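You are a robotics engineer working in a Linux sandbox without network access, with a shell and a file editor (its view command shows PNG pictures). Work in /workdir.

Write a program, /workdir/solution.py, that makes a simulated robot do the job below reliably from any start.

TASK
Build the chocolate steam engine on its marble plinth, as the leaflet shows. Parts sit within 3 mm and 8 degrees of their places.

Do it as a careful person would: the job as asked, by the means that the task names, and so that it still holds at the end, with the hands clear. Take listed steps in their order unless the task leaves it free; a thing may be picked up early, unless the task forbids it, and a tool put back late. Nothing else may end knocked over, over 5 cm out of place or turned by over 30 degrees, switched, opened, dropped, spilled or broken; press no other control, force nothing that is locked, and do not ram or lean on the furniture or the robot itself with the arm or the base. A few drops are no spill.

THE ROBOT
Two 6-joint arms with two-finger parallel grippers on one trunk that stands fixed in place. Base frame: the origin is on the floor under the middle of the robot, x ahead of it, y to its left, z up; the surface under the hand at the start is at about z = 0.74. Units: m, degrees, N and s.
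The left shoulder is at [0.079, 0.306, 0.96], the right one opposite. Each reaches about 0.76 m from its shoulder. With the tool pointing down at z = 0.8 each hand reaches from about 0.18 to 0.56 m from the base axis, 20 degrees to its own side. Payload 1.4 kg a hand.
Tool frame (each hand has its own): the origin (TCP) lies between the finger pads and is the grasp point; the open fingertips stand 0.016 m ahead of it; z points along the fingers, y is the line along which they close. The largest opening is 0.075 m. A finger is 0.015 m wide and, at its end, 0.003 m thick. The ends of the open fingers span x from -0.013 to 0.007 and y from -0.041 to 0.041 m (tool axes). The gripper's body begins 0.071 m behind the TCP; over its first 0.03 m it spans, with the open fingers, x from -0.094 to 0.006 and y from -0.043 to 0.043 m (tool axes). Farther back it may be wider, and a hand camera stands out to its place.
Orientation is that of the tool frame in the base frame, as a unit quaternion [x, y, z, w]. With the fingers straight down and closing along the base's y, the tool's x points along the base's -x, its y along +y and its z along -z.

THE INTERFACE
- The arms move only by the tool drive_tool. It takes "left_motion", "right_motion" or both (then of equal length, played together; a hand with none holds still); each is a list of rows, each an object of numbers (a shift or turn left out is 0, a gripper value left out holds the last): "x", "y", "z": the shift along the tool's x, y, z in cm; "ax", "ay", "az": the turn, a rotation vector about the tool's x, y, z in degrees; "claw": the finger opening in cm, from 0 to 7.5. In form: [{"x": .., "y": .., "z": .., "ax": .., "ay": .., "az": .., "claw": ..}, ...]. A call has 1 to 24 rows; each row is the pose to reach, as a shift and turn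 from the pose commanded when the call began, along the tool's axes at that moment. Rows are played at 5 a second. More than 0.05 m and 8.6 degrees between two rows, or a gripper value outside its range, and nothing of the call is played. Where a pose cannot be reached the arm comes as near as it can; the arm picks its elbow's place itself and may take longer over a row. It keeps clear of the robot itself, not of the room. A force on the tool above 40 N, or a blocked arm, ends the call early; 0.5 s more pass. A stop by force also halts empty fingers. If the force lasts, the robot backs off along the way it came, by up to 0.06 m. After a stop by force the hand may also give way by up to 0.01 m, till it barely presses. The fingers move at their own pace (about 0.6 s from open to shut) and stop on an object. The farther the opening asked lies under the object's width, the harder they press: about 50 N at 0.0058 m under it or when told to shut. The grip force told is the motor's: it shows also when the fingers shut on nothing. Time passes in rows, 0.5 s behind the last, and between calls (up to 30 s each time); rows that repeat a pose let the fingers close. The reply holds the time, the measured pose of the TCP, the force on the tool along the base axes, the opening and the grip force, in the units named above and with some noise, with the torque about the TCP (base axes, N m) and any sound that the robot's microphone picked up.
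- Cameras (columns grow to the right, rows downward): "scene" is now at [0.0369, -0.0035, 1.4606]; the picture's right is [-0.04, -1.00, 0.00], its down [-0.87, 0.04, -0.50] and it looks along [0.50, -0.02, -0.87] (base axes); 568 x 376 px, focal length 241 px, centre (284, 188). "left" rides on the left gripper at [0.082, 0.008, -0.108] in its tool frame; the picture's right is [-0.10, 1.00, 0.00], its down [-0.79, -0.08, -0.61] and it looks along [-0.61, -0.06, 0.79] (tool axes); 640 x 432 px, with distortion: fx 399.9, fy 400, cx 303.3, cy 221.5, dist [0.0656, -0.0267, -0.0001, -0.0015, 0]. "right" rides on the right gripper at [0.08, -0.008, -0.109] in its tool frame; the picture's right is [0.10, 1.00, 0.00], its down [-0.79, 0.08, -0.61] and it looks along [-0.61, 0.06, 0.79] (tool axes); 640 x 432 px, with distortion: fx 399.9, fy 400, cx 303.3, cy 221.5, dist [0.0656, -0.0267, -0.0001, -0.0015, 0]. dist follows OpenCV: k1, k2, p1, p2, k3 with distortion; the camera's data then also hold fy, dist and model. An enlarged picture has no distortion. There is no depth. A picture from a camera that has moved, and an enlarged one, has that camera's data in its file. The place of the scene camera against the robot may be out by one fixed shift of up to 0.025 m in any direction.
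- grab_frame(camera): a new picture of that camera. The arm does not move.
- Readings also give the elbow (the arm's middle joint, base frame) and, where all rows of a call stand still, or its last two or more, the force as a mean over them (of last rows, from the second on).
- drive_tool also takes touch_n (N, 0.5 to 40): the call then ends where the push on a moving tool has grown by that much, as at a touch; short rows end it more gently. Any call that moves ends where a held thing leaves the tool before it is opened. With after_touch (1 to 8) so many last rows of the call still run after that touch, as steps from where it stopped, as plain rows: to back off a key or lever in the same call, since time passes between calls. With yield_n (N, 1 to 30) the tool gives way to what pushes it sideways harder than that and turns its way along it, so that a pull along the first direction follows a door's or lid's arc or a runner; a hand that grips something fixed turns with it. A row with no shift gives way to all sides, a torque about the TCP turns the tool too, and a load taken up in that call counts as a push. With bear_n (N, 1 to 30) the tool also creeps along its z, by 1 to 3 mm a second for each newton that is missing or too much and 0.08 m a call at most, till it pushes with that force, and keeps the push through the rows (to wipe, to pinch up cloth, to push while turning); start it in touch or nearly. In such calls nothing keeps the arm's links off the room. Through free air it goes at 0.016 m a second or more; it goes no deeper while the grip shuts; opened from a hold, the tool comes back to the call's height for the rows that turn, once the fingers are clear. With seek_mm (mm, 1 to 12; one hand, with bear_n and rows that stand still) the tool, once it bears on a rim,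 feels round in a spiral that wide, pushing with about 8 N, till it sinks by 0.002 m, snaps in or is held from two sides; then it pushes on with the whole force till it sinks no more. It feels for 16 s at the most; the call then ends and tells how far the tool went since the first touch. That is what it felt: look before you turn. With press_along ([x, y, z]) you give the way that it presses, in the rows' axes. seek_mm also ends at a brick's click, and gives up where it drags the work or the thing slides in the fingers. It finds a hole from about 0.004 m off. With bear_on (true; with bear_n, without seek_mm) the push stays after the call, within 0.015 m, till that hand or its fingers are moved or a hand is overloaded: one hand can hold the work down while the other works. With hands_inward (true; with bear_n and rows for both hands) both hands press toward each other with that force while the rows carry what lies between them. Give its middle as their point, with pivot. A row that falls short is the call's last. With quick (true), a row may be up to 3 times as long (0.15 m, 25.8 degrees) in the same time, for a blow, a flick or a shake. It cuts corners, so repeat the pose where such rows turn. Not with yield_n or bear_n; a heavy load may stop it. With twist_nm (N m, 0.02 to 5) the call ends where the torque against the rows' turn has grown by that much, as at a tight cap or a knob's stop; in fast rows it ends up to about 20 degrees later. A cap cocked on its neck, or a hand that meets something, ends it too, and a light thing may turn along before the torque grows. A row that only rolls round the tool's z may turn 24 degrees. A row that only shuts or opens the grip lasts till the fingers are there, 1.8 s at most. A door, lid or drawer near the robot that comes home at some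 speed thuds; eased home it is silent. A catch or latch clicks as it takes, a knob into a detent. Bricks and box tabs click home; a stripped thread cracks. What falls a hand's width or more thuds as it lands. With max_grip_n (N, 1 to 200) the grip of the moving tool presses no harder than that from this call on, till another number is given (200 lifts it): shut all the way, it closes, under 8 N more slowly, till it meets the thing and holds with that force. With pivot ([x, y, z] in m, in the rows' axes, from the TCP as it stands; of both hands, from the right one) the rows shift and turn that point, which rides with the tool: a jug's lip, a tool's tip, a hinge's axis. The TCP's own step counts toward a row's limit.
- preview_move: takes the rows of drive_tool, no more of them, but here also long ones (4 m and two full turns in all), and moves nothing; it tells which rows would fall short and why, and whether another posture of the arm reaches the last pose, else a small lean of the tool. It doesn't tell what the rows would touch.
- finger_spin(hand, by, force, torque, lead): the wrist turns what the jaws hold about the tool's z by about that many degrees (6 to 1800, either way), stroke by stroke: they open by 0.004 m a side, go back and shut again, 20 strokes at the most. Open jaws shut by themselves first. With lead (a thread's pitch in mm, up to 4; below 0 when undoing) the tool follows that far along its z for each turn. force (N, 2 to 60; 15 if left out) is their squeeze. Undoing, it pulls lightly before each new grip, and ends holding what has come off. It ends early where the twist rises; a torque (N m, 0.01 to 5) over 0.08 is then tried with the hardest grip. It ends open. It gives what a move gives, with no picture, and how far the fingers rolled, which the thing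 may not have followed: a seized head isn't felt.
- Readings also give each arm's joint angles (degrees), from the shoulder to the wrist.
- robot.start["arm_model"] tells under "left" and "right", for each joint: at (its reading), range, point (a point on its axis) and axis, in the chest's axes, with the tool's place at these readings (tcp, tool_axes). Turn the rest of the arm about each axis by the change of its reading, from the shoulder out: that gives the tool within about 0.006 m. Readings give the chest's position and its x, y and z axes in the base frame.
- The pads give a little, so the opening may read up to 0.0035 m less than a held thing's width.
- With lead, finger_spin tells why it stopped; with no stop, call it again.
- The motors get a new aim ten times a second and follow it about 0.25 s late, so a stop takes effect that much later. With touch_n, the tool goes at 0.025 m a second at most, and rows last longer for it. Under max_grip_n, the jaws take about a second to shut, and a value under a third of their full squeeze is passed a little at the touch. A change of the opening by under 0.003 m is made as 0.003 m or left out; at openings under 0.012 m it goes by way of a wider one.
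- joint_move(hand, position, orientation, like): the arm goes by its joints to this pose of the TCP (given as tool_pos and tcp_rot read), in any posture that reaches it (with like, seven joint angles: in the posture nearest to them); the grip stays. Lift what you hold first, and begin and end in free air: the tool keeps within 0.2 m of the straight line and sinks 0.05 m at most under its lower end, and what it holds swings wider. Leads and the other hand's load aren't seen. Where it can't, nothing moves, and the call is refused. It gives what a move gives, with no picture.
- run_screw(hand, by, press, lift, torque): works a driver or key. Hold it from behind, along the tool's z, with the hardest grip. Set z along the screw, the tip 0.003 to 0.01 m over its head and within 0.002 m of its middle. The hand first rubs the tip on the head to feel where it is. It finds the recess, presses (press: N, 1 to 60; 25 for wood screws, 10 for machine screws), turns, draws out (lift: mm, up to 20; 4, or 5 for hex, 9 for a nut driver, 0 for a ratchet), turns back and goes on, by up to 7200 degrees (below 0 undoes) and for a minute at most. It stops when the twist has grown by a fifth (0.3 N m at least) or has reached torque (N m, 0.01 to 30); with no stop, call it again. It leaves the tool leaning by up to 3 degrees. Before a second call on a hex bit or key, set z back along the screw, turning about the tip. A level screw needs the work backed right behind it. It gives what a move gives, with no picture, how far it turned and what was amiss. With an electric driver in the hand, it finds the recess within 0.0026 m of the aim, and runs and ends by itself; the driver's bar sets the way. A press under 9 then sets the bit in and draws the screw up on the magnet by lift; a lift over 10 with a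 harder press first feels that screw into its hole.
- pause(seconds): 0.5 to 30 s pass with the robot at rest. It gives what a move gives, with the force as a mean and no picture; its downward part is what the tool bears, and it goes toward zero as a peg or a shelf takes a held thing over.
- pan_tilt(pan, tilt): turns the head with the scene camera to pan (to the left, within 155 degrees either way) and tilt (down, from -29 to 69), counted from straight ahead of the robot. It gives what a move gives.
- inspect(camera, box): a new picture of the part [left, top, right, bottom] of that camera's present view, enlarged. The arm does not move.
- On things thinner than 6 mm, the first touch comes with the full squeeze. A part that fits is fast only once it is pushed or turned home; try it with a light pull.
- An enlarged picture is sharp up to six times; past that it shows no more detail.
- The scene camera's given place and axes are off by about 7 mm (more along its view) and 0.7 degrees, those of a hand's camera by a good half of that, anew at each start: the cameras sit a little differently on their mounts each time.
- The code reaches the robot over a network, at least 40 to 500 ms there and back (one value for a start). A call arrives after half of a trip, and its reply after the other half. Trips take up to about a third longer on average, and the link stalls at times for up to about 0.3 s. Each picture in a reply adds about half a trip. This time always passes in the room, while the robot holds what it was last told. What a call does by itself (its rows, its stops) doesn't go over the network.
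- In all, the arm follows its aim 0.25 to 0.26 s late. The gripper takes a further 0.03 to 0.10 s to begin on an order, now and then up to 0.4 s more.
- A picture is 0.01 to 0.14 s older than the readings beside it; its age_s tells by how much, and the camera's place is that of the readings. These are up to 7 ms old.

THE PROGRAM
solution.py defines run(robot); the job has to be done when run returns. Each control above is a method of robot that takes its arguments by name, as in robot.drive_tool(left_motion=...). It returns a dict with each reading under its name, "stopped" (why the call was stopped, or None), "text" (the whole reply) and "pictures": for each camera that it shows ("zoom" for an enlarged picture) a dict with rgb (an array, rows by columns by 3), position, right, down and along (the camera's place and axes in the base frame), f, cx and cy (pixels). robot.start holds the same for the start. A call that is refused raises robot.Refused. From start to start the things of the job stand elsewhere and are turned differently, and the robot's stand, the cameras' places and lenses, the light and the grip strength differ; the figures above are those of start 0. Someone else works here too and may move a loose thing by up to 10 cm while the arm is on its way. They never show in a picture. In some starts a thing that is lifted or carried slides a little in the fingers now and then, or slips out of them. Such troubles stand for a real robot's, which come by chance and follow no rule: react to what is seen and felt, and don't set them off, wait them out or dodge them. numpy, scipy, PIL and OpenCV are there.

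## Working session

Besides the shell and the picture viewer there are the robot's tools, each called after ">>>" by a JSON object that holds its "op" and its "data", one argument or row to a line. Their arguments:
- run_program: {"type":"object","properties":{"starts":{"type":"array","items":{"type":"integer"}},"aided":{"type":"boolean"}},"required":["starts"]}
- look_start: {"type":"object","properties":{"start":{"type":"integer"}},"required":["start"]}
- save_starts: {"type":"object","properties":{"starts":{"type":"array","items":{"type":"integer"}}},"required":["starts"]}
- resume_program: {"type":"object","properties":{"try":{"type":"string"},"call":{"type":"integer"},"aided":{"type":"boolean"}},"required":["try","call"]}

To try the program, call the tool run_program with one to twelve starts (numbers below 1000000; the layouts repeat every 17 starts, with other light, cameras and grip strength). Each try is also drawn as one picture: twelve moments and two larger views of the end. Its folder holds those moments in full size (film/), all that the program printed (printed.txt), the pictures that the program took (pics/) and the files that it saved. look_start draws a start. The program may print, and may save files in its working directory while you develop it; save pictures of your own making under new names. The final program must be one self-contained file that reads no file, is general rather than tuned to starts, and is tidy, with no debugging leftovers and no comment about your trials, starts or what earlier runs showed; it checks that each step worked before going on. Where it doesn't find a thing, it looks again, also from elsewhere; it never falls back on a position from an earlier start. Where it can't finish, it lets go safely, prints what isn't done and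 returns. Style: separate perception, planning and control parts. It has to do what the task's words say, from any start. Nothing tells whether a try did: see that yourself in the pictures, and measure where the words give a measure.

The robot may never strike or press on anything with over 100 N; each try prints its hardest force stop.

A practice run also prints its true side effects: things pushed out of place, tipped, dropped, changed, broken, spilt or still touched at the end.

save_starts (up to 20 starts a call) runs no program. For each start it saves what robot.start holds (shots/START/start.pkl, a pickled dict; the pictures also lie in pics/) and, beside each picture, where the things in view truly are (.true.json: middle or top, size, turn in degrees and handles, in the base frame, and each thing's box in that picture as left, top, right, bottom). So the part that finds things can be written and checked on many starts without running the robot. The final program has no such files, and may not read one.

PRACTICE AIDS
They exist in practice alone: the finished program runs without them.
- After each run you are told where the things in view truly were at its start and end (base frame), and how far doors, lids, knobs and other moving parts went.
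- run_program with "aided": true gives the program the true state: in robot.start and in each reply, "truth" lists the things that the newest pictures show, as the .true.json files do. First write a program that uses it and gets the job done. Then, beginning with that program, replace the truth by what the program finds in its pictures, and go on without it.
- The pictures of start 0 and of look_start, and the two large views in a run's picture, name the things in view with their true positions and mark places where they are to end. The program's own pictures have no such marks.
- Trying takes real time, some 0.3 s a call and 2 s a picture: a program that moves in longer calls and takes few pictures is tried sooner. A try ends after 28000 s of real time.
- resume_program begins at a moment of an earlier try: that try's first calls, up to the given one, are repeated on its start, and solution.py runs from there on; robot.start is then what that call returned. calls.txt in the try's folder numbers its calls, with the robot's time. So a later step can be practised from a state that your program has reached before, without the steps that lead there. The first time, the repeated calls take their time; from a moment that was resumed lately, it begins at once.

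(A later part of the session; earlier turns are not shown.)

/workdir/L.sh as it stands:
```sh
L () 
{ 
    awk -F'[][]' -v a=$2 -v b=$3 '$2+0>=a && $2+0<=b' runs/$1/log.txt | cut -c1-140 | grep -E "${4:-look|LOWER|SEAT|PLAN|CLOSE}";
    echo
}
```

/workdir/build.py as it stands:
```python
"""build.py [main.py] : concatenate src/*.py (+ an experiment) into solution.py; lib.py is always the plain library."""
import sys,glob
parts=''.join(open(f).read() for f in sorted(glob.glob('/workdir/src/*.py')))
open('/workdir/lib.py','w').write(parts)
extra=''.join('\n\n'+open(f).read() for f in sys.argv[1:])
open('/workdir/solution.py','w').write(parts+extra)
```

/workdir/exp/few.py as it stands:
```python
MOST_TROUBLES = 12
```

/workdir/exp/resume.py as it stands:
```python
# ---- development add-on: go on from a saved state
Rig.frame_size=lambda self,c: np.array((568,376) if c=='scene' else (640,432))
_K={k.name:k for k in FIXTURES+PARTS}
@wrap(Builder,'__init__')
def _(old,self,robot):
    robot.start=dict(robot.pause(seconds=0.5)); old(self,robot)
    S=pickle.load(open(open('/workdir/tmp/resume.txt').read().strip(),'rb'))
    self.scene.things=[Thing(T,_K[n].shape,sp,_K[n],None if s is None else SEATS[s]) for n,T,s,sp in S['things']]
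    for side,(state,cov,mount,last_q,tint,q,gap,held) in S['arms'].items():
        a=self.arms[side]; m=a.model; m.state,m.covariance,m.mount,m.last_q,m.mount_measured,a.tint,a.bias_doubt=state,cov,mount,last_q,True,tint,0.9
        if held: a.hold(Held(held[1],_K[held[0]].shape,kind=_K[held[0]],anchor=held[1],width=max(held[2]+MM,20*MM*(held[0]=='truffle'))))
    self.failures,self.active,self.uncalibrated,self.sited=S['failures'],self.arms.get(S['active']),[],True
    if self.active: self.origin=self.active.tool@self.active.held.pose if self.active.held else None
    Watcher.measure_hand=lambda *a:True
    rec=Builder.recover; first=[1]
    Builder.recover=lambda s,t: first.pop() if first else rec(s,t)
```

```bash
cd /workdir && cat src/80_task.py
```

```text
# ======================================================================================
# The job: watching
# ======================================================================================

class Watcher:
    """Keeps the scene, and the arms' models, true to what the cameras see."""

    def __init__(self, scene, head, arms):
        self.scene, self.head, self.arms = scene, head, arms
        self.doubts = {}

    def look(self, arm, focus, doubtful=None):
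        """Locate the arm, and what it holds, from a picture; gives the view and, if it holds good, the fit."""
        view = arm.view(focus)
        self.scene.ground()
        fit = locate_camera(view, self.scene.things, doubtful)
        good = fit and fit.overall_support(fit.edges)[0] > 0.5
        if good:
            arm.model.learn(view.camera, fit.spread(view.camera))
        if fit:
            fit.undo([t for t in fit.edges if fit.support(t)[0] < 0.5 or t.kind is PLINTH] if good else fit.slots)
        self.scene.reseat()
        if arm.held:
            locate_held(view, arm.held, arm.model.mount, self.scene.things)
        if good:
            self._watch_seats(view, fit)
        return view, fit if good else None

    def _watch_seats(self, view, fit):
        """Count for each seated part how many pictures in a row have failed to show it where they should."""
        for thing in [t for t in fit.edges if t.seat and not self.scene.is_covered(t)]:
            share, count = fit.support(thing)
            if count > 2 * FEW_EDGES:
                amiss = share < 0.5 and seems_absent(view, thing, self.scene.without(thing), share)
                self.doubts[thing] = self.doubts.get(thing, 0) + 1 if amiss else 0

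    def suspect(self):
        """A seated part that the latest pictures have cast doubt on, if there is one."""
        return next((t for t in self.scene.things if t.seat and self.doubts.get(t, 0) > 1), None)

    def look_at_engine(self, arm, focus):
        """Look, and make sure that the engine stands where it did; gives the view and the number of its edges."""
        view, fit = self.look(arm, focus)
        fit = fit or Fit(view, self.scene.things, self.scene.engine(), [], reaches=[1.2 * MM])
        share, count = fit.overall_support(self.scene.engine())
        if share < 0.35 and count > 2 * FEW_EDGES:
            raise SceneChanged("the engine is not where it was")
        return view, count

    def look_past(self, arm, focus):
        """Look at the engine; if the part in the hand hides it, also with that part held to either side."""
        if self.look_at_engine(arm, focus)[1] < 4 * FEW_EDGES:
            start, tools = arm.q, moved(arm.tool, np.outer(BOTH, 45 * MM * self.scene.first(PLINTH).pose[:3, 1]))
            goals, room = arm.model.joints(tools)
            clear = clearance(tools, arm.balls(arm.gap), self.scene.obstacles, 12 * MM) > 10 * MM
            for goal in goals[(room > 0) & clear]:
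                arm.travel(goal)
                self.look_at_engine(arm, focus)
            arm.travel(start)

    def visit(self, arm, target, distance, count, margin, blockers=()):
        """Bring the hand camera to that many places in turn from which it sees the target."""
        for goal in viewpoints(arm.model, self.scene.obstacles, target, distance, count, margin, blockers):
            arm.travel(goal, margin=margin - 12 * MM)
            yield

    def look_round(self, arm, thing):
        """Views of a part whose pose is in doubt: from where the hand is, and then from other sides."""
        yield self.look(arm, thing.centre, thing)[0]
        for _ in self.visit(arm, thing.centre, 0.23, 3, 45 * MM, self.scene.without(thing)):
            yield self.look(arm, thing.centre, thing)[0]

    @staticmethod
    def _rival_poses(view, earlier, thing, others):
        """The ways in which a part may lie, as things with their merits, by this view and the earlier ones."""
        near, aloft = [view.project(thing.centre)], is_aloft(thing)
        finder = Finder(view, thing.kind, others, aloft=aloft)
        merits = finder.candidates(near, rival=thing, most=10) or finder.candidates()
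        if earlier and all(borne_out(view, guess, others) < 0.5 for guess in merits):
            merits |= Finder(view, thing.kind, others, aloft=aloft, propped=True).candidates(near, most=10)
        for guess in merits:
            if sum(way_up_is_right(each, guess, others) for each in earlier + [view]) < 0:
                guess.pose = guess.pose @ OVERTURNED
            merits[guess] *= np.prod([borne_out(old, guess, others) for old in earlier])
        return merits

    def identify(self, arm, thing):
        """Look at a loose part with an open mind, till it is plain how it lies; it may also have been moved."""
        others, earlier, seen = self.scene.without(thing), [], False
        for view in self.look_round(arm, thing):
            merits = self._rival_poses(view, earlier, thing, others)
            earlier.append(view)
            if merits:
                best, seen = max(merits, key=merits.get), True
                thing.pose = thing.kind.nearest_twin(best.pose, thing.pose)
                thing.spread = resting_spread(thing, 2 * MM, 3 * DEG, tilt=2 * DEG)
                plain = all(alike(guess, best) or merit < 0.8 * merits[best] for guess, merit in merits.items())
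                way_up_seen = any(way_up_is_right(each, best, others) for each in earlier)
                if plain and way_up_seen and borne_out(view, best, others) > 0.55 and not is_aloft(thing):
                    return
            elif not seen and len(earlier) > 1:
                break
        if not seen:
            self.scene.things.remove(thing)
            raise SceneChanged(f"the {thing.kind.name} is not where it was")
        if is_aloft(thing):
            triangulate(earlier, thing, others)

    def examine(self, arm, thing):
        """Go and look at a loose part from nearby."""
        next(self.visit(arm, thing.centre, 0.23, 1, 45 * MM, self.scene.without(thing)), None)
        self.identify(arm, thing)

    def sits(self, arm, thing, seat, sureness=0.0):
        """Whether the pictures, and how sure it was before, speak for a part sitting there.

        If not, it is loose again, or missing.
        """
        seen, self.doubts[thing] = False, 0
        for view in self.look_round(arm, thing):
            verdict, T = judge_seating(view, self.scene, thing, seat)
            sureness += verdict
            if T is not None:
                thing.pose, seen = T, True
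            if abs(sureness) >= 1:
                break
        if sureness >= 0:
            thing.seat, thing.spread = seat, SEATED_SPREAD
            self.scene.reseat()
        else:
            thing.seat, thing.spread = None, level_spread(thing.pose, 2 * MM, 2 * MM, 3 * DEG, 3 * DEG)
            if not seen:
                self.scene.things.remove(thing)
        return sureness >= 0

    def check_seat(self, arm, thing, seat, sureness=0.0):
        if not self.sits(arm, thing, seat, sureness):
            raise Trouble(f"the {thing.kind.name} doesn't sit in its place")

    def inspect_engine(self, arm):
        """Look the engine over from three sides for missing parts, and closely at any that doesn't show seated."""
        target, parts = self.scene.first(PLINTH).centre + 50 * MM * Z, self.scene.engine()[1:]
        sureness = {thing: 0.0 for thing in parts if not self.scene.is_covered(thing)}
        for _ in self.visit(arm, target, 0.28, 3, 50 * MM):
            view, _ = self.look_at_engine(arm, target)
            self.scene.search(view, PARTS, aloft=True)
            for thing in sureness:
                sureness[thing] += judge_seating(view, self.scene, thing, thing.seat)[0]
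        for thing in [t for t in sureness if sureness[t] < 1]:
            self.check_seat(arm, thing, thing.seat, 0.5 if sureness[thing] > -0.5 else 0.0)

    def look_into(self, arm, seat):
        """Look whether a missing part is in or on that seat after all; tells whether it is."""
        thing = Thing(self.scene.seat_pose(seat), seat.kind.shape, SEATED_SPREAD, seat.kind)
        self.scene.things.append(thing)
        self.sits(arm, thing, seat, -0.15)
        return thing in self.scene.things

    def follow(self, arm, thing):
        """Refine where a part is that should not have moved; tells whether it is still there."""
        view, fit = self.look(arm, thing.centre)
        share, count = fit.support(thing) if fit and thing in fit.edges else (0, FEW_EDGES)
        if share < 0.5 and count >= FEW_EDGES:
            believed = thing.pose
            share, count = locate_body(view, thing, self.scene.things, [believed], 6 * MM)
            if share < 0.45 or count < FEW_EDGES:
                thing.pose = believed
        return share >= 0.45 or count < FEW_EDGES

    def survey(self):
        """Bring the scene up to date with the scene camera; the arms have to be parked."""
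        view = self.head.view()
        if self.scene.first(PLINTH):
            distance = self.scene.relocate_engine(view)
            for arm in self.arms:
                arm.model.shake(min(distance / 2, 4 * MM))
            self.scene.forget_unseen(view)
        else:
            self.scene.things = []
            self.scene.search(view, FIXTURES, doubt=15 * MM)
            if not self.scene.first(PLINTH):
                self.head.look_elsewhere()
                raise Trouble("the plinth is nowhere to be seen")
            self.scene.level(view)
            self.scene.fence(view)
        self.scene.search(view, FIXTURES + self.not_in_hand())

    def not_in_hand(self):
        return without_each(PARTS, [arm.held.kind for arm in self.arms if arm.held])

    def measure_hand(self, arm):
        """Find how the camera sits on the hand; tells whether it could."""
        if arm.gap < WIDEST - 2 * MM:
            arm.open(WIDEST)
        mount = measure_mount(arm.view(bare=True), arm.gap)
        if mount is not None:
            arm.model.mount, arm.model.mount_measured = mount, True
        return arm.model.mount_measured

    def calibrate(self, arm):
        """Learn the arm's errors by looking at the plinth from several sides."""
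        target = self.scene.first(PLINTH).centre
        for _ in self.visit(arm, target, 0.28, 3, 70 * MM):
            if not arm.model.mount_measured:
                self.measure_hand(arm)
            self.look_at_engine(arm, target)

    def sweep(self, arm, kind):
        """Search that arm's half of the table for a part with the hand camera."""
        for x, y in itertools.product((0.35, 0.65), ARM_BASE[arm.side][1] + np.array([-0.2, 0, 0.2])):
            target = np.array([x, y, TABLE_Z])
            for _ in self.visit(arm, target, 0.3, 1, 70 * MM):
                view = self.look(arm, target)[0]
                for propped in (False, True):
                    self.scene.search(view, [k for k in self.not_in_hand() if k is kind], propped=propped)
            if self.scene.loose(kind):
                return


# ======================================================================================
# The job: building
# ======================================================================================

PRESS_N, MOST_ASIDE = 2.5, 2.3 * MM
SETBACKS = Trouble, ValueError, LookupError  # the latter two come from fits and plans that have nothing to go on
MOST_TROUBLES, MOST_DETOURS = 24, 8
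NUDGES = np.array([(0, 0), (0, 0), (1.8, 0), (-1.8, 0), (0, 1.5), (0, -1.5)]) * MM


class Builder:
    """Builds the engine, part by part, checking each step and starting over on a part where one fails."""

    def __init__(self, robot):
        rig, self.scene = Rig(robot), Scene()
        self.arms = {side: Arm(rig, self.scene, side) for side in SIDES}
        self.watcher = Watcher(self.scene, Head(rig), list(self.arms.values()))
        self.active, self.origin = None, None
        self.models = [arm.model for arm in self.arms.values()]
        self.uncalibrated, self.sited, self.inspected = list(self.arms.values()), False, True
        self.failures, self.detours, self.straightened, self.passed_over = [], 0, [], []

    def use(self, side):
        """Park whichever arm is not that one."""
        for arm in self.arms.values():
            if arm.side != side and np.abs(arm.q - parked(arm.side)).max() > 10 * DEG:
                arm.travel(parked(arm.side), margin=30 * MM)
        self.active = self.arms.get(side)
        return self.active

    def planner(self, thing):
        seats = [seat for seat in self.scene.open_seats() if seat.kind is thing.kind]
        return TransferPlanner(self.scene, self.models, thing, seats, self.failures, self.active and self.active.side,
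                               self.detours)

    @contextlib.contextmanager
    def attempt(self, arm, tool):
        """If what is done with the tool at that pose fails, later plans are to shun it."""
        try:
            yield
        except Trouble:
            self.failures.append((arm.side, tool))
            raise

    def count_detour(self, kind):
        self.detours += 1
        if self.detours > MOST_DETOURS:
            raise Trouble(f"the {kind.name} doesn't get any nearer to its place")

    # ---- sliding things

    def reach_for(self, thing, transfer):
        """Bring the open fingers round the plinth or a part that sits on it; gives the arm."""
        arm = self.use(transfer.side)
        arm.travel(arm.model.joints(drawn_back(transfer.taking(thing), HOVER))[0], transfer.grasp.opening)
        for distance in (0.6 * HOVER, 0.25 * HOVER, 0):
            self.watcher.look_at_engine(arm, transfer.taking(thing)[:3, 3])
            goal = drawn_back(transfer.taking(thing), distance)
            arm.line(goal, 6 * MM, touch_n=GUARD_N)
            arm.settle(goal, 1.2 * MM, 2 * MM)
        return arm

    def slide_plinth(self, transfer):
        """Take the bare plinth by a pillar and slide it; everything is then measured anew."""
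        plinth = self.scene.first(PLINTH)
        arm = self.reach_for(plinth, transfer)
        try:
            arm.close(PLINTH.grip_n)
            if abs(arm.gap - transfer.grasp.width) < 4 * MM:
                arm.haul(blend(plinth.pose, transfer.goal, OVERSHOOT) @ inv(plinth.pose) @ arm.tool)
        finally:
            plinth.pose = levelled(arm.tool @ inv(transfer.grasp.tool), TABLE_Z)
            arm.open(transfer.grasp.opening)
        arm.line(drawn_back(arm.tool, HOVER))
        self.use(None)
        self.scene.things.remove(plinth)
        self.uncalibrated = list(self.arms.values())
        for model in self.models:
            model.shake(3 * MM)
        self.watcher.survey()

    def crooked_part(self):
        """A seated part that the play in the engine has left too far aside, if there is one."""
        seated = [t for t in map(self.scene.occupant, SEATS) if t and t not in self.passed_over]
        return next((t for t in seated if self.scene.aside(t) > MOST_ASIDE and self.straightened.count(t) < 2), None)
< truncated lines 307-327 >
...l, HOVER))
            self.watcher.check_seat(arm, thing, thing.seat)

    def drag(self, arm, thing, tool, pull):
        """Bear on a part with the shut fingertips, and draw it along."""
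        planned = thing.centre
        arm.travel(arm.model.joints(moved(tool, LIFT * Z))[0], 0)
        for height in (10 * MM, 0):
            if not self.watcher.follow(arm, thing):
                raise SceneChanged(f"the {thing.kind.name} has moved")
            arm.line(moved(tool, thing.centre - planned + height * Z), 6 * MM, free=height > 0, touch_n=GUARD_N)
        arm.bear(-PRESS_N)
        arm.line(moved(arm.tool, pull), 4 * MM, free=False)
        arm.rest()
        thing.pose = moved(thing.pose, pull)
        arm.line(moved(arm.tool, LIFT * Z))
        arm.open(WIDEST)
        self.watcher.examine(arm, thing)
        self.count_detour(thing.kind)

    # ---- taking a part

    def wanted(self):
        """The loose parts of the present step, in the order in which to try them."""
        kinds = [seat.kind for seat in self.scene.open_seats()]
        here = self.active.tool[:3, 3] if self.active else np.zeros(3)
        return sorted((t for t in self.scene.loose() if t.kind in kinds),
                      key=lambda t: (kinds.index(t.kind), np.linalg.norm(t.centre - here)))

    def search(self):
        """Look for the missing parts of the present step with the hand cameras: on the table, then in their seats."""
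        seats = self.scene.open_seats()
        for kind, side in itertools.product(dict.fromkeys(seat.kind for seat in seats), SIDES):
            self.watcher.sweep(self.use(side), kind)
            if self.wanted():
                return
        for seat in seats:
            if self.watcher.look_into(self.use(nearer_side(self.scene.seat_pose(seat)[:3, 3])), seat):
                return
        raise Trouble(f"the {seats[0].kind.name} is nowhere to be seen")

    def choose(self):
        """A wanted part, and the first carry of its way to its seat, or None if it has none."""
        parts = self.wanted()
        for thing in parts:
            if transfer := self.planner(thing).plan():
                return thing, transfer
        return parts[self.detours % len(parts)], None

    def hover_over(self, thing, transfer):
        """Bring a hand over the part, planning anew till what it sees bears the plan out; gives that plan."""
        for attempt in range(5):
            arm, tool = self.use(transfer.side), transfer.taking(thing)
            arm.travel(arm.model.joints(drawn_back(tool, HOVER))[0], transfer.grasp.opening)
            if attempt == 0 or not self.watcher.follow(arm, thing):
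                self.watcher.identify(arm, thing)
            distance, angle = pose_gap(arm.tool, drawn_back(transfer.taking(thing), HOVER))
            if pose_gap(tool, transfer.taking(thing))[1] > 20 * DEG or not self.planner(thing).allows(transfer):
                transfer = self.planner(thing).plan()
                if transfer is None:
                    break
            elif distance < 12 * MM and angle < 10 * DEG:
                return transfer
        raise Trouble(f"there is no way to take the {thing.kind.name} to its place")

    def close_on(self, arm, thing, transfer):
        """Shut the fingers on the part, the more exactly placed the less they overlap it."""
        tool, leeway = transfer.taking(thing), (1.5 if transfer.grasp.risk < 0.5 else 1) * MM
        arm.settle(tool, leeway, leeway, turn=3 * DEG, tries=4)
        arm.close(thing.kind.grip_n)
        if not -4.5 * MM < arm.gap - transfer.grasp.width < 2.5 * MM:
            arm.open(transfer.grasp.opening)
            raise Trouble(f"the fingers have not closed squarely on the {thing.kind.name}")

    def take(self, thing, transfer):
        """Pick a loose part up."""
        transfer = self.hover_over(thing, transfer)
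        arm = self.active
        with self.attempt(arm, transfer.taking(thing)):
            for distance, leeway in ((0.6 * HOVER, 2 * MM), (0, 1 * MM)):
                goal = drawn_back(transfer.taking(thing), distance)
                arm.line(goal, touch_n=GUARD_N)
                arm.settle(goal, leeway, leeway)
                if not self.watcher.follow(arm, thing):
                    raise SceneChanged(f"the {thing.kind.name} has moved")
            self.close_on(arm, thing, transfer)
        self.scene.things.remove(thing)
        self.origin, grip = thing.pose, transfer.grip(thing, arm.tool)
        arm.hold(Held(grip, thing.shape, kind=thing.kind, anchor=grip, width=max(transfer.grasp.width, arm.gap + MM)))
        arm.line(moved(arm.tool, LIFT * Z))
        self.watcher.look(arm, apply(arm.tool, arm.held.centre))

    def fetch(self):
        """Pick the next part up or, if a close look shows that it lies too far out for that, drag it nearer."""
        thing, transfer = self.choose()
        if transfer is None or is_precarious(thing, transfer):
            arm = self.use(nearer_side(thing.centre))
            self.watcher.examine(arm, thing)
            planner = self.planner(thing)
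            transfer = planner.plan()
            near = [seat for seat in planner.seats if pose_gap(thing.pose, self.scene.seat_pose(seat))[0] < 8 * MM]
            if transfer is None and near and self.watcher.sits(arm, thing, near[0]):
                return
            if not is_aloft(thing) and (transfer is None or (is_precarious(thing, transfer) and self.detours < 3)):
                if stroke := dragging_stroke(arm.model, thing, self.scene.without(thing)):
                    return self.drag(arm, thing, *stroke)
            if transfer is None:
                raise Trouble(f"the {thing.kind.name} is out of reach")
        self.take(thing, transfer)

    # ---- leaving a part

    def bring_over(self, arm, goal):
        tool = goal @ inv(arm.held.pose)
        arm.travel(clear_above(arm.model, tool, arm.balls(arm.gap), self.scene.things))

    def aim(self, arm, goal, height):
        """Hold the part that far over its goal (a function, as it is refined), as nearly as the camera can tell."""
        for _ in range(4):
            tool = moved(goal(), height * Z) @ inv(arm.held.pose)
            if pose_gap(arm.tool, tool)[0] > 4 * MM:
                arm.line(tool, 6 * MM, touch_n=GUARD_N)
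                if arm.miss(tool)[0][2] < -9 * MM:
                    raise Trouble(f"something is in the way of the {arm.held.kind.name}")
            arm.settle(tool, 0.7 * MM, 1.5 * MM, arm.held.pose[:3, 3])
            self.watcher.look_at_engine(arm, goal()[:3, 3])
            offset, angle = arm.held.kind.misfit(arm.tool @ arm.held.pose, goal())
            if np.linalg.norm(offset[:2]) < 1.1 * MM and angle < 1.5 * DEG:
                return

    def come_down(self, arm, goal, height):
        """If the part's way down to that far over its goal is narrow, go it slowly and where it is widest."""
        tool = goal() @ inv(arm.held.pose)
        aside, narrow = way_down(tool, arm.balls(arm.gap), self.scene.without(self.scene.first(PLINTH)), height)
        if narrow > height + 7 * MM:
            self.aim(arm, lambda: moved(goal(), aside), min(narrow, (arm.tool - tool)[2, 3]))
            if not arm.creep(moved(goal(), aside + height * Z) @ inv(arm.held.pose), arm.held.pose[:3, 3]):
                raise Trouble(f"something is in the way of the {arm.held.kind.name}")

    def sink(self, arm, goal, height):
        """Let the part down to that far over its goal, pressing gently if it sticks; tells whether it got there."""
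        tool, foot = moved(goal, height * Z) @ inv(arm.held.pose), arm.held.pose[:3, 3]
        arm.line(tool, 3 * MM, free=False, touch_n=GUARD_N)
        if arm.miss(tool, foot)[0][2] < -2 * MM:
            arm.press(PRESS_N)
        return arm.miss(tool, foot)[0][2] > -2.3 * MM

    def lower(self, arm, goal, entry):
        """Let the part down past its guides, which begin that far over its goal; tells whether they have caught it."""
        if entry < 7 * MM or self.sink(arm, goal(), entry - 4.5 * MM):
            self.sink(arm, goal(), -0.3 * MM)
        self.watcher.look_at_engine(arm, goal()[:3, 3])
        offset, angle = arm.held.kind.misfit(arm.tool @ arm.held.pose, goal())
        across, up = 2.5 * MM if entry < 5 * MM else 4 * MM, np.clip(entry - 3 * MM, 2.5 * MM, 5 * MM)
        return np.linalg.norm(offset[:2]) < across and offset[2] < up and angle < 10 * DEG

    def release(self, arm, T):
        """Let go of the part, which is to come to rest at that pose, and draw the hand back; gives the part."""
        thing = Thing(T, arm.held.shape, level_spread(T, 1.5 * MM, 1.5 * MM, 3 * DEG, 3 * DEG), arm.held.kind)
        opening = parting_gap(arm.tool, arm.held.width, self.scene.things)
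        self.scene.things.append(thing)
        arm.open(opening)
        arm.line(drawn_back(arm.tool, HOVER))
        return thing

    def set_aside(self, arm, goal):
        """Put the part in the hand down on the table, from just over it if the fingers reach lower than it does."""
        self.bring_over(arm, goal)
        room = clearance(goal @ inv(arm.held.pose), hand_balls(arm.gap + SPARE_TO_LEAVE), self.scene.boards, 1.5 * MM)
        for height, stride in ((20 * MM, 6 * MM), (7 * MM, 6 * MM), (-room, 3 * MM)):
            self.watcher.look(arm, goal[:3, 3])
            arm.line(moved(goal, height * Z) @ inv(arm.held.pose), stride, free=height > MOST_DROP, touch_n=GUARD_N)
        self.watcher.identify(arm, self.release(arm, goal))

    def fit(self, arm, seat, goal_now):
        """Put the part in the hand into its seat, at that pose or sliding down from it."""
        relative, nudge = inv(self.scene.seat_pose(seat)) @ goal_now, np.zeros(3)
        entry = max(seat.entry * MM - relative[2, 3], 0)

        def goal():
            return moved(self.scene.best_place(seat) @ relative, nudge)

        self.bring_over(arm, goal())
        self.watcher.look_past(arm, goal()[:3, 3])
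        self.come_down(arm, goal, entry + 4 * MM)
        sight = unit((goal()[:3, 3] - (arm.tool @ arm.model.mount)[:3, 3]) * (1, 1, 0))
        for along, across in NUDGES:
            nudge = along * sight + across * np.cross(Z, sight)
            self.aim(arm, goal, entry + 4 * MM)
            if self.lower(arm, goal, entry):
                return self.watcher.check_seat(arm, self.release(arm, moved(goal(), -relative[2, 3] * Z - nudge)), seat)
            height = (arm.tool @ arm.held.pose)[2, 3] - goal()[2, 3]
            arm.line(moved(arm.tool, max(entry + 4 * MM - height, 3 * MM) * Z), 5 * MM)
        self.failures.append((arm.side, goal() @ inv(arm.held.pose)))
        raise Trouble(f"the {seat.kind.name} doesn't go into its place")

    def carry(self, arm):
        """Take the part in the hand to its seat or, for another grasp, to a free place on the table."""
        grasp = Grasp(inv(arm.held.pose), arm.held.width)
        transfer = self.planner(arm.held).plan((arm.side, grasp))
        if transfer is None:
            self.failures += 2 * [(arm.side, self.origin @ grasp.tool)]
            self.set_aside(arm, self.origin)
            raise Trouble("the grasp was of no use")
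        if transfer.seat:
            with self.attempt(arm, transfer.goal @ grasp.tool):
                self.fit(arm, transfer.seat, transfer.goal)
            self.detours, self.passed_over = 0, []
        else:
            kind = arm.held.kind
            self.set_aside(arm, transfer.goal)
            self.count_detour(kind)

    # ---- the whole job

    def near_engine(self):
        """Whether the working hand is close enough to the parts on the engine to have upset one."""
        seated = [t for t in self.scene.things if t.seat]
        return bool(self.active) and any(np.linalg.norm(t.centre - self.active.tool[:3, 3]) < 0.1 for t in seated)

    def advance(self):
        """Do the next thing that the job needs."""
        holding = self.active and self.active.held
        if self.uncalibrated:
            self.watcher.calibrate(self.use(self.uncalibrated[0].side))
            self.uncalibrated.pop(0)
        elif not self.sited:
            self.sited = True
            if transfer := better_site(self.scene, self.models):
                self.slide_plinth(transfer)
        elif not holding and (thing := self.watcher.suspect()):
            self.watcher.check_seat(self.use(nearer_side(thing.centre)), thing, thing.seat)
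        elif not self.inspected and not holding:
            self.watcher.inspect_engine(self.use(nearer_side(self.scene.first(PLINTH).centre)))
            self.inspected = True
        elif not holding and (thing := self.crooked_part()):
            self.straighten(thing)
            self.inspected = bool(self.scene.open_seats())
        elif holding:
            self.carry(self.active)
            self.inspected = self.inspected and bool(self.scene.open_seats())
        elif self.wanted():
            self.fetch()
        elif self.scene.open_seats():
            self.search()

    def recover(self, trouble):
        """Get the hand clear after some trouble, and look the table over."""
        arm = self.active
        if arm and arm.tool[2, 3] < TABLE_Z + 0.2:
            arm.bias_doubt = 0.7
            arm.line(moved(arm.tool, 25 * MM * Z) if arm.held else drawn_back(arm.tool, 35 * MM))
        if isinstance(trouble, SceneChanged) or not (arm and arm.held):
            self.use(None)
            self.watcher.survey()
            self.active = arm
            self.inspected = self.inspected and not self.scene.missing(self.watcher.not_in_hand())

    def leave_off(self):
        """Set down what is still in a hand, and get both arms clear."""
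        for _ in range(3):
            try:
                if self.active and self.active.held:
                    self.set_aside(self.active, self.origin)
                return self.use(None)
            except SETBACKS as trouble:
                print(f"Trouble: {trouble}.")

    def build(self):
        for arm in self.arms.values():
            with contextlib.suppress(*SETBACKS):
                self.watcher.measure_hand(arm)
        pending, troubles = SceneChanged(), 0
        while (self.scene.open_seats() or not self.inspected or self.crooked_part()) and troubles < MOST_TROUBLES:
            try:
                if pending:
                    self.recover(pending)
                    pending = None
                self.advance()
            except SETBACKS as trouble:
                print(f"Trouble: {trouble}.")
                pending, troubles = trouble, troubles + 1
                self.inspected = self.inspected and not self.near_engine()
        self.leave_off()
        lacking = [seat.kind.name for seat in SEATS if not self.scene.occupant(seat)]
        print(f"Not in place: {', '.join(lacking)}." if lacking else "The engine is built.")


def run(robot):
    Builder(robot).build()
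```

```bash
cd /workdir && sed -n 303,330p src/80_task.py && cat src/70_control.py
```

```text
    def crooked_part(self):
        """A seated part that the play in the engine has left too far aside, if there is one."""
        seated = [t for t in map(self.scene.occupant, SEATS) if t and t not in self.passed_over]
        return next((t for t in seated if self.scene.aside(t) > MOST_ASIDE and self.straightened.count(t) < 2), None)

    def straighten(self, thing):
        """If more looks bear it out and there is room, take hold of such a part and shift it to its true place."""
        self.passed_over.append(thing)
        arm = self.use(nearer_side(thing.centre))
        for _ in self.watcher.visit(arm, thing.centre, 0.23, 2, 45 * MM, self.scene.without(thing)):
            self.watcher.look_at_engine(arm, thing.centre)
            if self.scene.aside(thing) < 0.9 * MOST_ASIDE:
                return
        if transfer := self.planner(thing).plan_shift(-self.scene.drift(thing)):
            self.straightened.append(self.passed_over.pop())
            arm = self.reach_for(thing, transfer)
            self.close_on(arm, thing, transfer)
            try:
                grip = transfer.grip(thing, arm.tool)
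                thing.pose = arm.tool @ grip
                arm.settle(moved(arm.tool, -self.scene.drift(thing)), 0.7 * MM, 3 * MM, grip[:3, 3], 3 * DEG, 2)
                thing.pose = arm.tool @ grip
            finally:
                arm.open(transfer.grasp.opening)
            arm.line(drawn_back(arm.tool, HOVER))
            self.watcher.check_seat(arm, thing, thing.seat)

    def drag(self, arm, thing, tool, pull):


# ======================================================================================
# Control: the head and the arms
# ======================================================================================

GUARD_N, FULL_GRIP_N = 15, 200


class Trouble(Exception):
    """A step has not worked out; the job goes on from a fresh look."""


class SceneChanged(Trouble):
    """Something doesn't lie where it is believed to."""


class Rig:
    """The robot, with its latest readings."""

    def __init__(self, robot):
        self.robot, self.readings = robot, dict(robot.start)

    def call(self, control, **arguments):
        try:
            reply = getattr(self.robot, control)(**arguments)
        except self.robot.Refused as refusal:
            raise Trouble(f"{control} was refused: {refusal}") from refusal
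        self.readings.update(reply)
        return reply

    def picture(self, camera, box):
        return self.call("inspect", camera=camera, box=[float(edge) for edge in box])["pictures"]["zoom"]

    def frame_size(self, camera):
        return np.array(self.robot.start["pictures"][camera]["rgb"].shape[1::-1])

    def enlarged(self, camera, pixel, zoom):
        """A picture of the part of the camera's view round that pixel."""
        size = self.frame_size(camera)
        corner = np.clip(pixel - size / zoom / 2, 0, size - size / zoom)
        return self.picture(camera, [*corner, *(corner + size / zoom)])


class Head:
    """Takes in the whole table with the scene camera."""
    ZOOM, AIMS = 3, ((0, 56), (15, 48), (-15, 48), (0, 64))

    def __init__(self, rig):
        self.rig, self.camera, self.aims = rig, None, itertools.cycle(self.AIMS)

    def look_elsewhere(self):
        self.camera = None

    def view(self):
        if self.camera is None:
            pan, tilt = next(self.aims)
            self.rig.call("pan_tilt", pan=pan, tilt=tilt)
        self.rig.call("pause", seconds=0.5)
        whole = self.rig.call("grab_frame", camera="scene")["pictures"]["scene"]
        if self.camera is None:
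            self.camera = Body(camera_pose(whole["position"], whole["right"], whole["along"]), None,
                               spread_of(15 * MM, 0.7 * DEG))
        corners = apply(inv(self.camera.pose), [(x, y, TABLE_Z) for x in (0.2, 0.95) for y in (-0.66, 0.76)])
        pixels = corners[:, :2] / corners[:, 2:] * whole["f"] + (whole["cx"], whole["cy"])
        size = self.rig.frame_size("scene")
        low, high, tile = np.maximum(pixels.min(0), 0), np.minimum(pixels.max(0), size), size / self.ZOOM
        centres = [np.linspace(a + t / 2, b - t / 2, int(np.ceil((b - a) / t))) for a, b, t in zip(low, high, tile)]
        tiles = [self.rig.enlarged("scene", np.array(centre), self.ZOOM) for centre in itertools.product(*centres)]
        rgb, f, centre = stitch(whole, tiles, self.ZOOM)
        return View(rgb, f, centre, self.camera, table_tint(rgb))


class Arm:
    """Moves one arm to true poses, and takes pictures with its camera. held is a part given in the tool frame."""
    ZOOM = 2
    JOINT_LAG = np.array([0.13, 0.35, 0.18, 0.15, 0.19, 0.18]) * DEG
    JOINT_STIFFNESS = np.array([80, 80, 80, 14, 13, 13])
    MOST_BIAS = np.repeat([12 * MM, 3 * DEG], 3)

    def __init__(self, rig, scene, side):
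        self.rig, self.scene, self.side, self.model = rig, scene, side, ArmModel(side)
        self.held, self.held_gap, self.load, self.tint = None, 0.0, 0.0, None
        self.command, self.bias, self.bias_doubt = self.reading, np.zeros(6), 0.5

    def _read(self, name):
        return self.rig.readings[f"{self.side}_{name}"]

    @property
    def reading(self):
        return pose(Rotation.from_quat(self._read("tcp_rot")).as_matrix(), self._read("tool_pos"))

    @property
    def q(self):
        return inverse(self.side, self.reading)[0]

    @property
    def tool(self):
        return self.model.tool(self.q)

    @property
    def gap(self):
        return self._read("finger_gap")

    @property
    def point(self):
        """The point of the tool that matters most."""
        return self.held.centre if self.held else PAD

    def _joints(self, poses):
        return np.array([self.model.nearest_joints(T, self.point) for T in poses])

    def _play(self, commands, opening=None, **options):
        """Play rows to these poses. The robot counts them from its last command, so that is kept track of."""
        pairs = list(zip([self.command, *commands], commands))
        counts = [int(np.max(np.divide(pose_gap(a, b), (48 * MM, 8 * DEG)))) + 1 for a, b in pairs]
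        commands = np.vstack([blend(a, b, np.arange(1, n + 1) / n) for (a, b), n in zip(pairs, counts)])
        claw = {} if opening is None else {"claw": 100 * float(opening)}
        for part in np.array_split(commands, -(-len(commands) // 24)):
            steps = pose_step(inv(self.command) @ part) * np.repeat([100, 1 / DEG], 3)
            rows = [dict(zip(("x", "y", "z", "ax", "ay", "az"), step.tolist()), **claw) for step in steps]
            reply = self.rig.call("drive_tool", **{f"{self.side}_motion": rows}, **options)
            stop = reply["stopped"] or ("as far as the arm can" in reply["text"] and "out of reach")
            self.command, self.bias_doubt = (self.reading, 0.8) if stop else (part[-1], self.bias_doubt)
            if self.held and self.gap < self.held_gap - 5 * MM:
                kind, self.held, self.load = self.held.kind, None, 0.0
                raise Trouble(f"the {kind.name} has slipped out of the fingers")
            if stop:
                raise Trouble(f"the {self.side} arm was stopped: {stop}")

    def _sag(self, q):
        """How far the joints give way, at these readings, to each newton that pulls the held part down."""
        nudged = forward(self.side, q[:, None] + 1e-4 * np.eye(7, 6, -1))
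        heights = apply(nudged, [self.point])[..., 0, 2]
        return (heights[:, 1:] - heights[:, :1]) / 1e-4 / self.JOINT_STIFFNESS

    def _drive(self, q, opening=None, free=True, **options):
        """Go through rows of joint readings, leading each joint by what friction and load hold it back.

        What is missed at the end of a move in free air is put down, in part, to the last command or the load.
        """
        leads = [np.zeros(6)]
        for step in np.diff([self.q, *q], axis=0):
            leads.append(np.clip(leads[-1] + step, -self.JOINT_LAG, self.JOINT_LAG))
        led = forward(self.side, q + leads[1:] + self.load * self._sag(q))
        led = inverse(self.side, pose(rot(self.bias[3:]) @ led[:, :3, :3], led[:, :3, 3] + self.bias[:3]))[0]
        self._play(forward(self.side, within_limits(led, 0.3 * DEG)), opening, **options)
        wanted = forward(self.side, q[-1])
        if pose_gap(self.reading, wanted)[0] > 4 * MM:
            self.rig.call("pause", seconds=1)
        if free:
            got = self.reading
            self.bias += self.bias_doubt * np.r_[wanted[:3, 3] - got[:3, 3], rotvec(wanted[:3, :3] @ got[:3, :3].T)]
            self.bias = np.clip(self.bias, -self.MOST_BIAS, self.MOST_BIAS)
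            self.bias_doubt = max(self.bias_doubt / (1 + self.bias_doubt), 0.25)

    def _follow(self, q, stride, opening=None, **options):
        """Go through these joint readings by at most stride a row, easing in and out."""
        poses = forward(self.side, q)
        distance, angle = pose_gap(poses[:-1], poses[1:])
        turn = np.maximum(angle, 1.3 * np.abs(np.diff(q[:, :3], axis=0)).max(1))
        progress = np.r_[0, np.cumsum(np.maximum(distance / stride, turn / (7 * DEG)) + 1e-9)]
        rows = int(np.ceil(progress[-1])) + 2
        weights = np.minimum(np.minimum(np.arange(rows) + 1, rows - np.arange(rows)), 2)
        marks = progress[-1] * np.cumsum(weights) / weights.sum()
        along = np.stack([np.interp(marks, progress, joint) for joint in q.T], 1)
        for part in np.array_split(along, -(-rows // 23)):
            self._drive(np.vstack([part, part[-1]]), opening, **options)

    def balls(self, opening):
        balls = hand_balls(opening)
        if self.held:
            carried = part_balls(self.held.shape)
            balls = np.vstack([balls, np.column_stack([apply(self.held.pose, carried[:, :3]), carried[:, 3]])])
        return balls

    def travel(self, goal, opening=None, margin=18 * MM):
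        """Go to the joint readings goal on a way that is clear of everything, and set the empty fingers.

        These come to an opening exactly only from some way off, and with no limit on their force.
        """
        goal = within_limits(goal, 1.5 * DEG)
        way = free_way(self.model, self.q, goal, self.balls(max(self.gap, opening or 0)), self.scene.obstacles, margin)
        if way is None:
            raise Trouble(f"there is no free way for the {self.side} arm")
        self._follow(way, (30 if self.held else 40) * MM, opening, **({"max_grip_n": FULL_GRIP_N} if opening else {}))
        if opening and abs(self.gap - opening) > 0.4 * MM:
            for gap in (opening + 2 * JAW_STEP, opening):
                self._play(np.array([self.command] * 4), min(gap, WIDEST))

    def line(self, goal, stride=10 * MM, **options):
        """Go straight to a true pose."""
        self._follow(np.vstack([self.q, self._joints(blend(self.tool, goal, np.arange(1, 9) / 8))]), stride, **options)

    def miss(self, goal, point=PAD):
        """How far a point given in the tool frame is from where the goal has it, and the turn that is left."""
        return apply(goal, point) - apply(self.tool, point), pose_gap(self.tool, goal)[1]

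    def settle(self, goal, across, up, point=PAD, turn=0.8 * DEG, tries=3):
        """Make up for the joints' friction and sag, till the tool is that near to a true pose; tells whether it is."""
        for attempt in range(tries + 1):
            offset, angle = self.miss(goal, point)
            if np.linalg.norm(offset[:2]) < across and abs(offset[2]) < up and angle < turn:
                return True
            if attempt >= 2 and np.linalg.norm(offset) > 7.5 * MM:
                raise Trouble(f"the {self.side} arm doesn't get where it should")
            if attempt < tries:
                self._drive(self._joints(blend(self.tool, goal, [0.5, 1]))[[0, 1, 1, 1]])
        return False

    def creep(self, goal, point):
        """Go straight down to a true pose, in steps too short to press hard on anything; tells whether it got there."""
        count = int(pose_gap(self.tool, goal)[0] / (4 * MM)) + 1
        for step in blend(self.tool, goal, np.arange(1, count + 1) / count):
            self.line(step, 5 * MM, free=False, touch_n=GUARD_N)
            if self.miss(step, point)[0][2] < -6 * MM:
                return False
        return True

    def haul(self, goal):
        """Drag what the fingers hold or bear on toward a true pose, and make up for how far it lags."""
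        bias = self.bias.copy()
        for _ in range(2):
            self.line(goal, 5 * MM)
        self.bias = bias

    def bear(self, load):
        """Stay in place, pulling the held part straight up with that many newtons; below 0 that presses it down."""
        self.load = load
        self._drive(np.array([self.q] * 4), free=False)

    def press(self, force):
        """Press the held part straight down with about that force, and ease off by what the joints have given."""
        before, weight = self.reading, self.load
        self.bear(-force)
        self.load = weight
        self._play(np.array([moved(self.reading, np.clip((before - self.reading)[2, 3], 0, 2 * MM) * Z)] * 3))

    def hold(self, part):
        """Take note of the part between the shut fingers, and take up its weight."""
        self.held, self.held_gap, self.load = part, self.gap, part.kind.weight_n

    def rest(self):
        """Stop pushing, even against the joints' friction, which the fingers shake off as they move."""
        self.load = 0.0
        self._play(np.array([self.reading] * 2))

    def open(self, opening):
        self.held, self.bias_doubt = None, 0.6
        self.rest()
        self._play(np.array([self.command] * 4), min(opening, WIDEST))

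    def close(self, force):
        self.rest()
        self._play(np.array([self.command] * 2), 0, max_grip_n=force)
        self.rig.call("pause", seconds=0.5)
        self.bias_doubt = 0.7

    def view(self, focus=None, bare=False):
        """What the hand camera sees, in finer detail round the focus; bare leaves the hand itself in the picture."""
        self.rig.call("pause", seconds=0.5)
        whole = self.rig.picture(self.side, [0, 0, *self.rig.frame_size(self.side)])
        camera = self.model.camera(self.q)
        local = apply(inv(camera.pose), self.tool[:3, 3] if focus is None else focus)
        pixel = local[:2] / max(local[2], 0.05) * whole["f"] + (whole["cx"], whole["cy"])
        rgb, f, centre = stitch(whole, [self.rig.enlarged(self.side, pixel, self.ZOOM)], self.ZOOM)
        if bare:
            tints = [table_tint(rgb)] + [self.tint] * (self.tint is not None)
            self.tint = max(tints, key=lambda tint: tint[1] - tint[0])
            return View(rgb, f, centre, Body(self.model.mount), self.tint)
        to_camera = inv(self.model.mount)
        riders = [Body(to_camera, shape) for shape in finger_shapes(self.gap)]
        if self.held:
            riders.append(Body(to_camera @ self.held.pose, self.held.shape))
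        return View(rgb, f, centre, camera, self.tint, riders)
```

```bash
cd /workdir && echo /workdir/runs/030_start25/state0830.pkl > tmp/resume.txt && python3 build.py exp/dbg.py exp/few.py exp/resume.py && ls runs/030_start25/state08* && . ./L.sh && L 030_start25 820 1100 "PLAN|CLOSE|SEAT|LOWER|END"
```

```text
runs/030_start25/state0811.pkl
runs/030_start25/state0830.pkl
runs/030_start25/state0852.pkl
runs/030_start25/state0893.pkl
[ 824] LOWERED True [0.1 0. -0.3] 0.3
[ 830] SEATED True sand dome [-0.4 -0.2 0.] 0.1
[ 830] PLAN truffle (531,91,746) 0^ yaw-0 -> l cost 2.7/1 w20 seat12 (473,226,854) 0v yaw-140 from (531,91,771) 0v yaw-120 2s
[ 848] CLOSE gap 15.7 F 5.9 moved [-0.1 1.6 2.1]
[ 852] PLAN truffle in hand -> l cost 1.9/0 w17 seat11 (471,203,852) 2v yaw130 0s
[ 874] LOWERED True [1.1 -0.6 1.2] 0.5
[ 893] SEATED True truffle [0.5 0.5 0.] 0.2
[ 893] PLAN truffle (501,-31,745) 1^ yaw-0 -> l cost 3.1/1 w20 seat12 (474,228,853) 15v yaw-125 from (499,-31,770) 15v yaw30 1s
[ 910] CLOSE gap 18.2 F 3.3 moved [-0.9 -1.9 2.2]
[ 914] PLAN truffle in hand -> l cost 3.6/0 w19 seat12 (474,227,853) 13v yaw-125 0s
[ 937] LOWERED True [-0.5 -0.5 -1.5] 0.3
[ 955] SEATED True truffle [-0.4 -0.8 -0.2] 0.1
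[ 955] PLAN roof (480,371,746) 3^ yaw-2 -> l cost 0.8/0 w48 seat13 (431,216,877) 0v yaw-95 from (479,370,763) 3v yaw-92 0s
[ 960] PLAN roof (482,376,741) 2^ yaw-1 -> l cost 0.9/0 w48 seat13 (432,219,886) 0v yaw-95 from (482,378,766) 2v yaw-91 0s
[ 975] CLOSE gap 47.0 F 13.6 moved [-0.5 0.5 0.8]
[ 979] PLAN roof in hand -> l cost 0.4/0 w48 seat13 (431,216,883) 1v yaw85 0s
[ 994] LOWERED True [0.6 0.9 1.9] 0.8
[1000] SEATED True roof [0.5 0.3 0.2] 0.2
[1028] SEATED True truffle [0.3 -0.1 0.] 0.2
[1029] END open [] cpu 230
```

>>> {"op": "resume_program", "data": {
  "try": "030_start25",
  "call": 830,
  "aided": true
}}

```text
start 25: the program ran to its end; ended at 1512 s after 300 calls; force stops 0; side effects: none; picture: runs/040_start25/film.png
truly, at the start (base frame, m): marble track plinth middle [0.376, 0.22, 0.774], turned -4.0 degrees; chocolate wheelset middle [0.63, 0.294, 0.757], turned -79.0 degrees; chocolate wheelset middle [0.616, 0.449, 0.763], turned -149.0 degrees; chocolate wheelset middle [0.41, 0.507, 0.757], turned -132.0 degrees; chocolate footplate middle [0.595, 0.638, 0.754], turned 74.0 degrees; chocolate boiler middle [0.712, 0.552, 0.774], turned 70.0 degrees; chocolate funnel middle [0.327, 0.071, 0.758], turned -144.0 degrees; steam dome middle [0.511, 0.044, 0.757], turned -34.0 degrees; sand dome middle [0.661, 0.271, 0.748], turned -131.0 degrees; chocolate lamp middle [0.651, -0.051, 0.756], turned 62.0 degrees; chocolate cab middle [0.578, 0.206, 0.768], turned -74.0 degrees; cab roof middle [0.463, 0.373, 0.749], turned 0.0 degrees; coal bunker middle [0.519, -0.308, 0.752], turned 135.0 degrees; coal truffle middle [0.485, -0.028, 0.758], turned 25.0 degrees; coal truffle middle [0.514, 0.092, 0.758], turned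 -179.0 degrees; parts board middle [0.599, 0.492, 0.745], turned -87.0 degrees
truly, at the end (base frame, m): marble track plinth middle [0.376, 0.22, 0.774], turned -4.0 degrees; chocolate wheelset middle [0.319, 0.224, 0.782], turned 176.0 degrees; chocolate wheelset middle [0.368, 0.22, 0.782], turned 175.0 degrees; chocolate wheelset middle [0.431, 0.215, 0.782], turned 175.0 degrees; chocolate footplate middle [0.372, 0.221, 0.81], turned -5.0 degrees; chocolate boiler middle [0.343, 0.223, 0.838], turned -5.0 degrees; chocolate funnel middle [0.311, 0.226, 0.876], turned -119.0 degrees; steam dome middle [0.34, 0.223, 0.869], turned -128.0 degrees; sand dome middle [0.369, 0.22, 0.866], turned -78.0 degrees; chocolate lamp middle [0.284, 0.228, 0.82], turned 15.0 degrees; chocolate cab middle [0.415, 0.217, 0.838], turned -5.0 degrees; cab roof middle [0.416, 0.217, 0.869], turned -5.0 degrees; coal bunker middle [0.454, 0.214, 0.822], turned -5.0 degrees; coal truffle middle [0.452, 0.202, 0.835], turned -157.0 degrees; coal truffle middle [0.453, 0.226, 0.835], turned 161.0 degrees
The engine is built.
```

```bash
cd /workdir && cut -c1-170 runs/040_start25/log.txt | grep -vE "look[0-9]|line miss|settle" | head -80
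```

```text
[   0] PLAN truffle (531,91,746) 0^ yaw-0 -> l cost 2.7/1 w20 seat12 (473,226,854) 0v yaw-140 from (531,91,771) 0v yaw-120 1s
[   1] travel l q=[-20 61 49 68 -1 -80] miss [-0.6 0.1 -3.6] 0.6
[   4] identified truffle [-0.3 0.8 0.1] 1.1 views 1
[  14] FROM gap 30.1
[  17] CLOSE gap 17.9 F 4.8 moved [-1.2 -1.6 -4.8]
[  21] PLAN truffle in hand -> l cost 0.6/0 w20 seat12 (473,227,853) 1v yaw-140 0s
[  22] travel l q=[-6 37 71 72 -1 -45] miss [2.9 -0. 1.8] 0.6
[  25] NARROW [1.4 -1.4 0.] 27 12
[  48] LOWERED True [-1.1 1. -0.9] 0.3
[  48] HELD TRUE truffle [-2.1 -0.4 1.9] t1 believed [-1.5 0.9 2.1]
[  50] OPEN 25.0 gap 25.0 moved [0.1 -0.1 1.5]
[  54] verdict truffle 0.5538536878199887 (0.74, 56) [-1.9 0.1 -0.1] 0
[  55] travel l q=[-15 33 72 74 0 56] miss [-1.3 -0.3 -1.9] 0.5
[  58] verdict truffle 0.1 (0.54, 62) False False
[  59] travel l q=[-10 37 65 76 0 0] miss [-0.1 -0.7 1.8] 0.5
[  62] verdict truffle 0.8654757252241472 (0.84, 45) [-2. -0.3 -0.1] 0
[  62] SEATED True truffle [-2. -0.3 -0.1] 0.2
[  62] LEFT TRUE truffle [-3.1 -0.6 0.1] t0 believed [-2. -0.3 -0.1]
[  62] PLAN truffle (500,-31,746) 1^ yaw-0 -> l cost 2.9/1 w20 seat11 (471,201,853) 0v yaw130 from (500,-30,771) 1v yaw30 1s
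[  63] travel l q=[-43 67 37 73 -1 107] miss [-1.4 1.8 -0.9] 0.3
[  66] identified truffle [-1.2 -0.2 -0.4] 1.2 views 1
[  85] FROM gap 30.1
[  88] CLOSE gap 17.9 F 4.7 moved [1.4 1.2 -4.2]
[  93] PLAN truffle in hand -> l cost 1.7/0 w20 seat11 (468,200,858) 1v yaw-155 0s
[  96] travel l q=[-11 39 70 71 0 -36] miss [2. 0.6 1.6] 0.3
[  99] NARROW [2. 0. 0.] 24 9
[ 120] LOWERED True [0.3 -0.1 -0.6] 1.1
[ 120] HELD TRUE truffle [-1.8 -0.9 8.] t2 believed [0.1 -0.2 5.4]
[ 122] OPEN 25.0 gap 25.0 moved [-0.7 0.1 1.8]
[ 126] verdict truffle 0.5671137334318972 (0.73, 68) [2.1 0.1 0.1] 0
[ 127] travel l q=[-18 35 69 75 0 55] miss [0.7 0.5 -0.6] 0.1
[ 130] verdict truffle 0.1 (0.46, 82) False False
[ 132] travel l q=[-9 28 80 71 0 -101] miss [-0.9 0.3 0.4] 0.1
[ 135] verdict truffle 0.1 (0.34, 56) False False
[ 136] travel l q=[-7 24 86 59 -12 6] miss [-0.1 0.1 0.2] 0.3
[ 139] verdict truffle 0.6012357539952161 (0.67, 58) [2.2 -0.3 0.2] 0
[ 139] SEATED True truffle [2.2 -0.3 0.2] 0.3
[ 139] LEFT TRUE truffle [1.2 -0.7 -0.] t0 believed [2.2 -0.3 0.2]
[ 139] STRAIGHTEN truffle [2.7 -0.6 -0.] 2.7
[ 140] travel l q=[-10 33 73 74 0 -71] miss [0.1 0.3 1.3] 0.4
[ 145] travel l q=[-19 29 78 72 -1 100] miss [-0.6 -0.7 -1.] 0.2
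[ 148] SLIDE truffle left cost 7.3 w20+10 (473,200,852) 0v yaw130
[ 151] travel l q=[-17 41 68 70 -1 33] miss [-1.4 0.1 2.1] 0.2
[ 164] FROM gap 29.9
[ 167] CLOSE gap 17.3 F 1.7 moved [-0.8 0.7 -3.5]
[ 171] OPEN 30.4 gap 30.2 moved [-0.5 -0.3 2.3]
[ 175] verdict truffle 0.19831863748362671 (0.58, 74) [-1.4 -0.1 -0.] 0
[ 176] travel l q=[-10 32 74 73 0 -71] miss [1.7 0.5 1.1] 0.3
[ 179] verdict truffle 0.1 (0.55, 52) False False
[ 181] travel l q=[-19 28 80 71 0 100] miss [-0.2 0.1 -1.3] 0.5
[ 184] verdict truffle 0.1 (0.43, 80) False False
[ 185] travel l q=[-13 38 64 77 0 -14] miss [-0.2 0. -0.1] 0.2
[ 188] verdict truffle 0.8742809137561806 (0.82, 52) [-1.1 0.2 -0.] 0
[ 188] SEATED True truffle [-1.1 0.2 -0.] 0.1
[ 188] LEFT TRUE truffle [-0.9 0.1 -0.] t0 believed [-1.1 0.2 -0.]
[ 188] STRAIGHTENED truffle [-0.7 -0. 0.] 1.1
[ 188] PLAN roof (481,372,744) 1^ yaw-1 -> l cost 0.8/0 w48 seat13 (431,218,881) 0v yaw-95 from (480,372,766) 1v yaw-91 0s
[ 189] travel l q=[17 40 91 49 -1 -72] miss [0.1 0.5 1.8] 0.5
[ 192] identified roof [0.7 2. -0.3] 0.4 views 1
[ 204] CLOSE gap 47.0 F 13.6 moved [0.2 0.5 -2.4]
[ 208] PLAN roof in hand -> l cost 0.2/0 w48 seat13 (431,218,883) 0v yaw-95 0s
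[ 209] travel l q=[-6 20 95 64 0 -91] miss [0.7 0.4 -2.5] 0.4
[ 218] PRESS -2.5 went [-0.3 -0.1 0.] F=[0. -0. 2.]
[ 222] LOWERED True [-0.1 -1.2 2.7] 1.2
[ 222] HELD TRUE roof [0.1 0.1 -0.1] t0 believed [-0.1 -1.2 2.7]
[ 224] OPEN 59.0 gap 59.0 moved [0. 0.1 0.2]
[ 228] SEATED True roof [0.1 0.1 0.3] 0.5
[ 228] LEFT TRUE roof [1.1 0.2 -0.2] t0 believed [0.1 0.1 0.3]
[ 228] INSPECT
[ 229] travel l q=[-14 14 91 74 0 0] miss [-0.3 -0.6 -1.] 0.4
[ 232] verdict lamp 0.0 (0.0, 0) False False
[ 232] verdict truffle 0.0 (0.0, 0) False False
[ 232] verdict truffle 0.0 (0.0, 0) False False
[ 233] travel l q=[-17 11 94 74 0 102] miss [0.6 0.9 0.1] 0.4
[ 236] verdict lamp 0.0 (1.0, 24) False False
[ 236] verdict truffle 0.1 (0.32, 64) False False
[ 236] verdict truffle 0.1 (0.39, 76) False False
[ 237] travel l q=[4 -21 133 46 -21 88] miss [0.2 -0.6 -1.] 0.3
[ 240] verdict truffle 0.52 (0.95, 26) [-1.8 -1.2 -0.] 0
[ 240] verdict truffle 0.0 (0.0, 0) False False
```

```bash
cd /workdir && echo /workdir/runs/030_start31/state0785.pkl > tmp/resume.txt && ls runs/030_start31/state07*
```

```text
runs/030_start31/state0721.pkl
runs/030_start31/state0741.pkl
runs/030_start31/state0785.pkl
```

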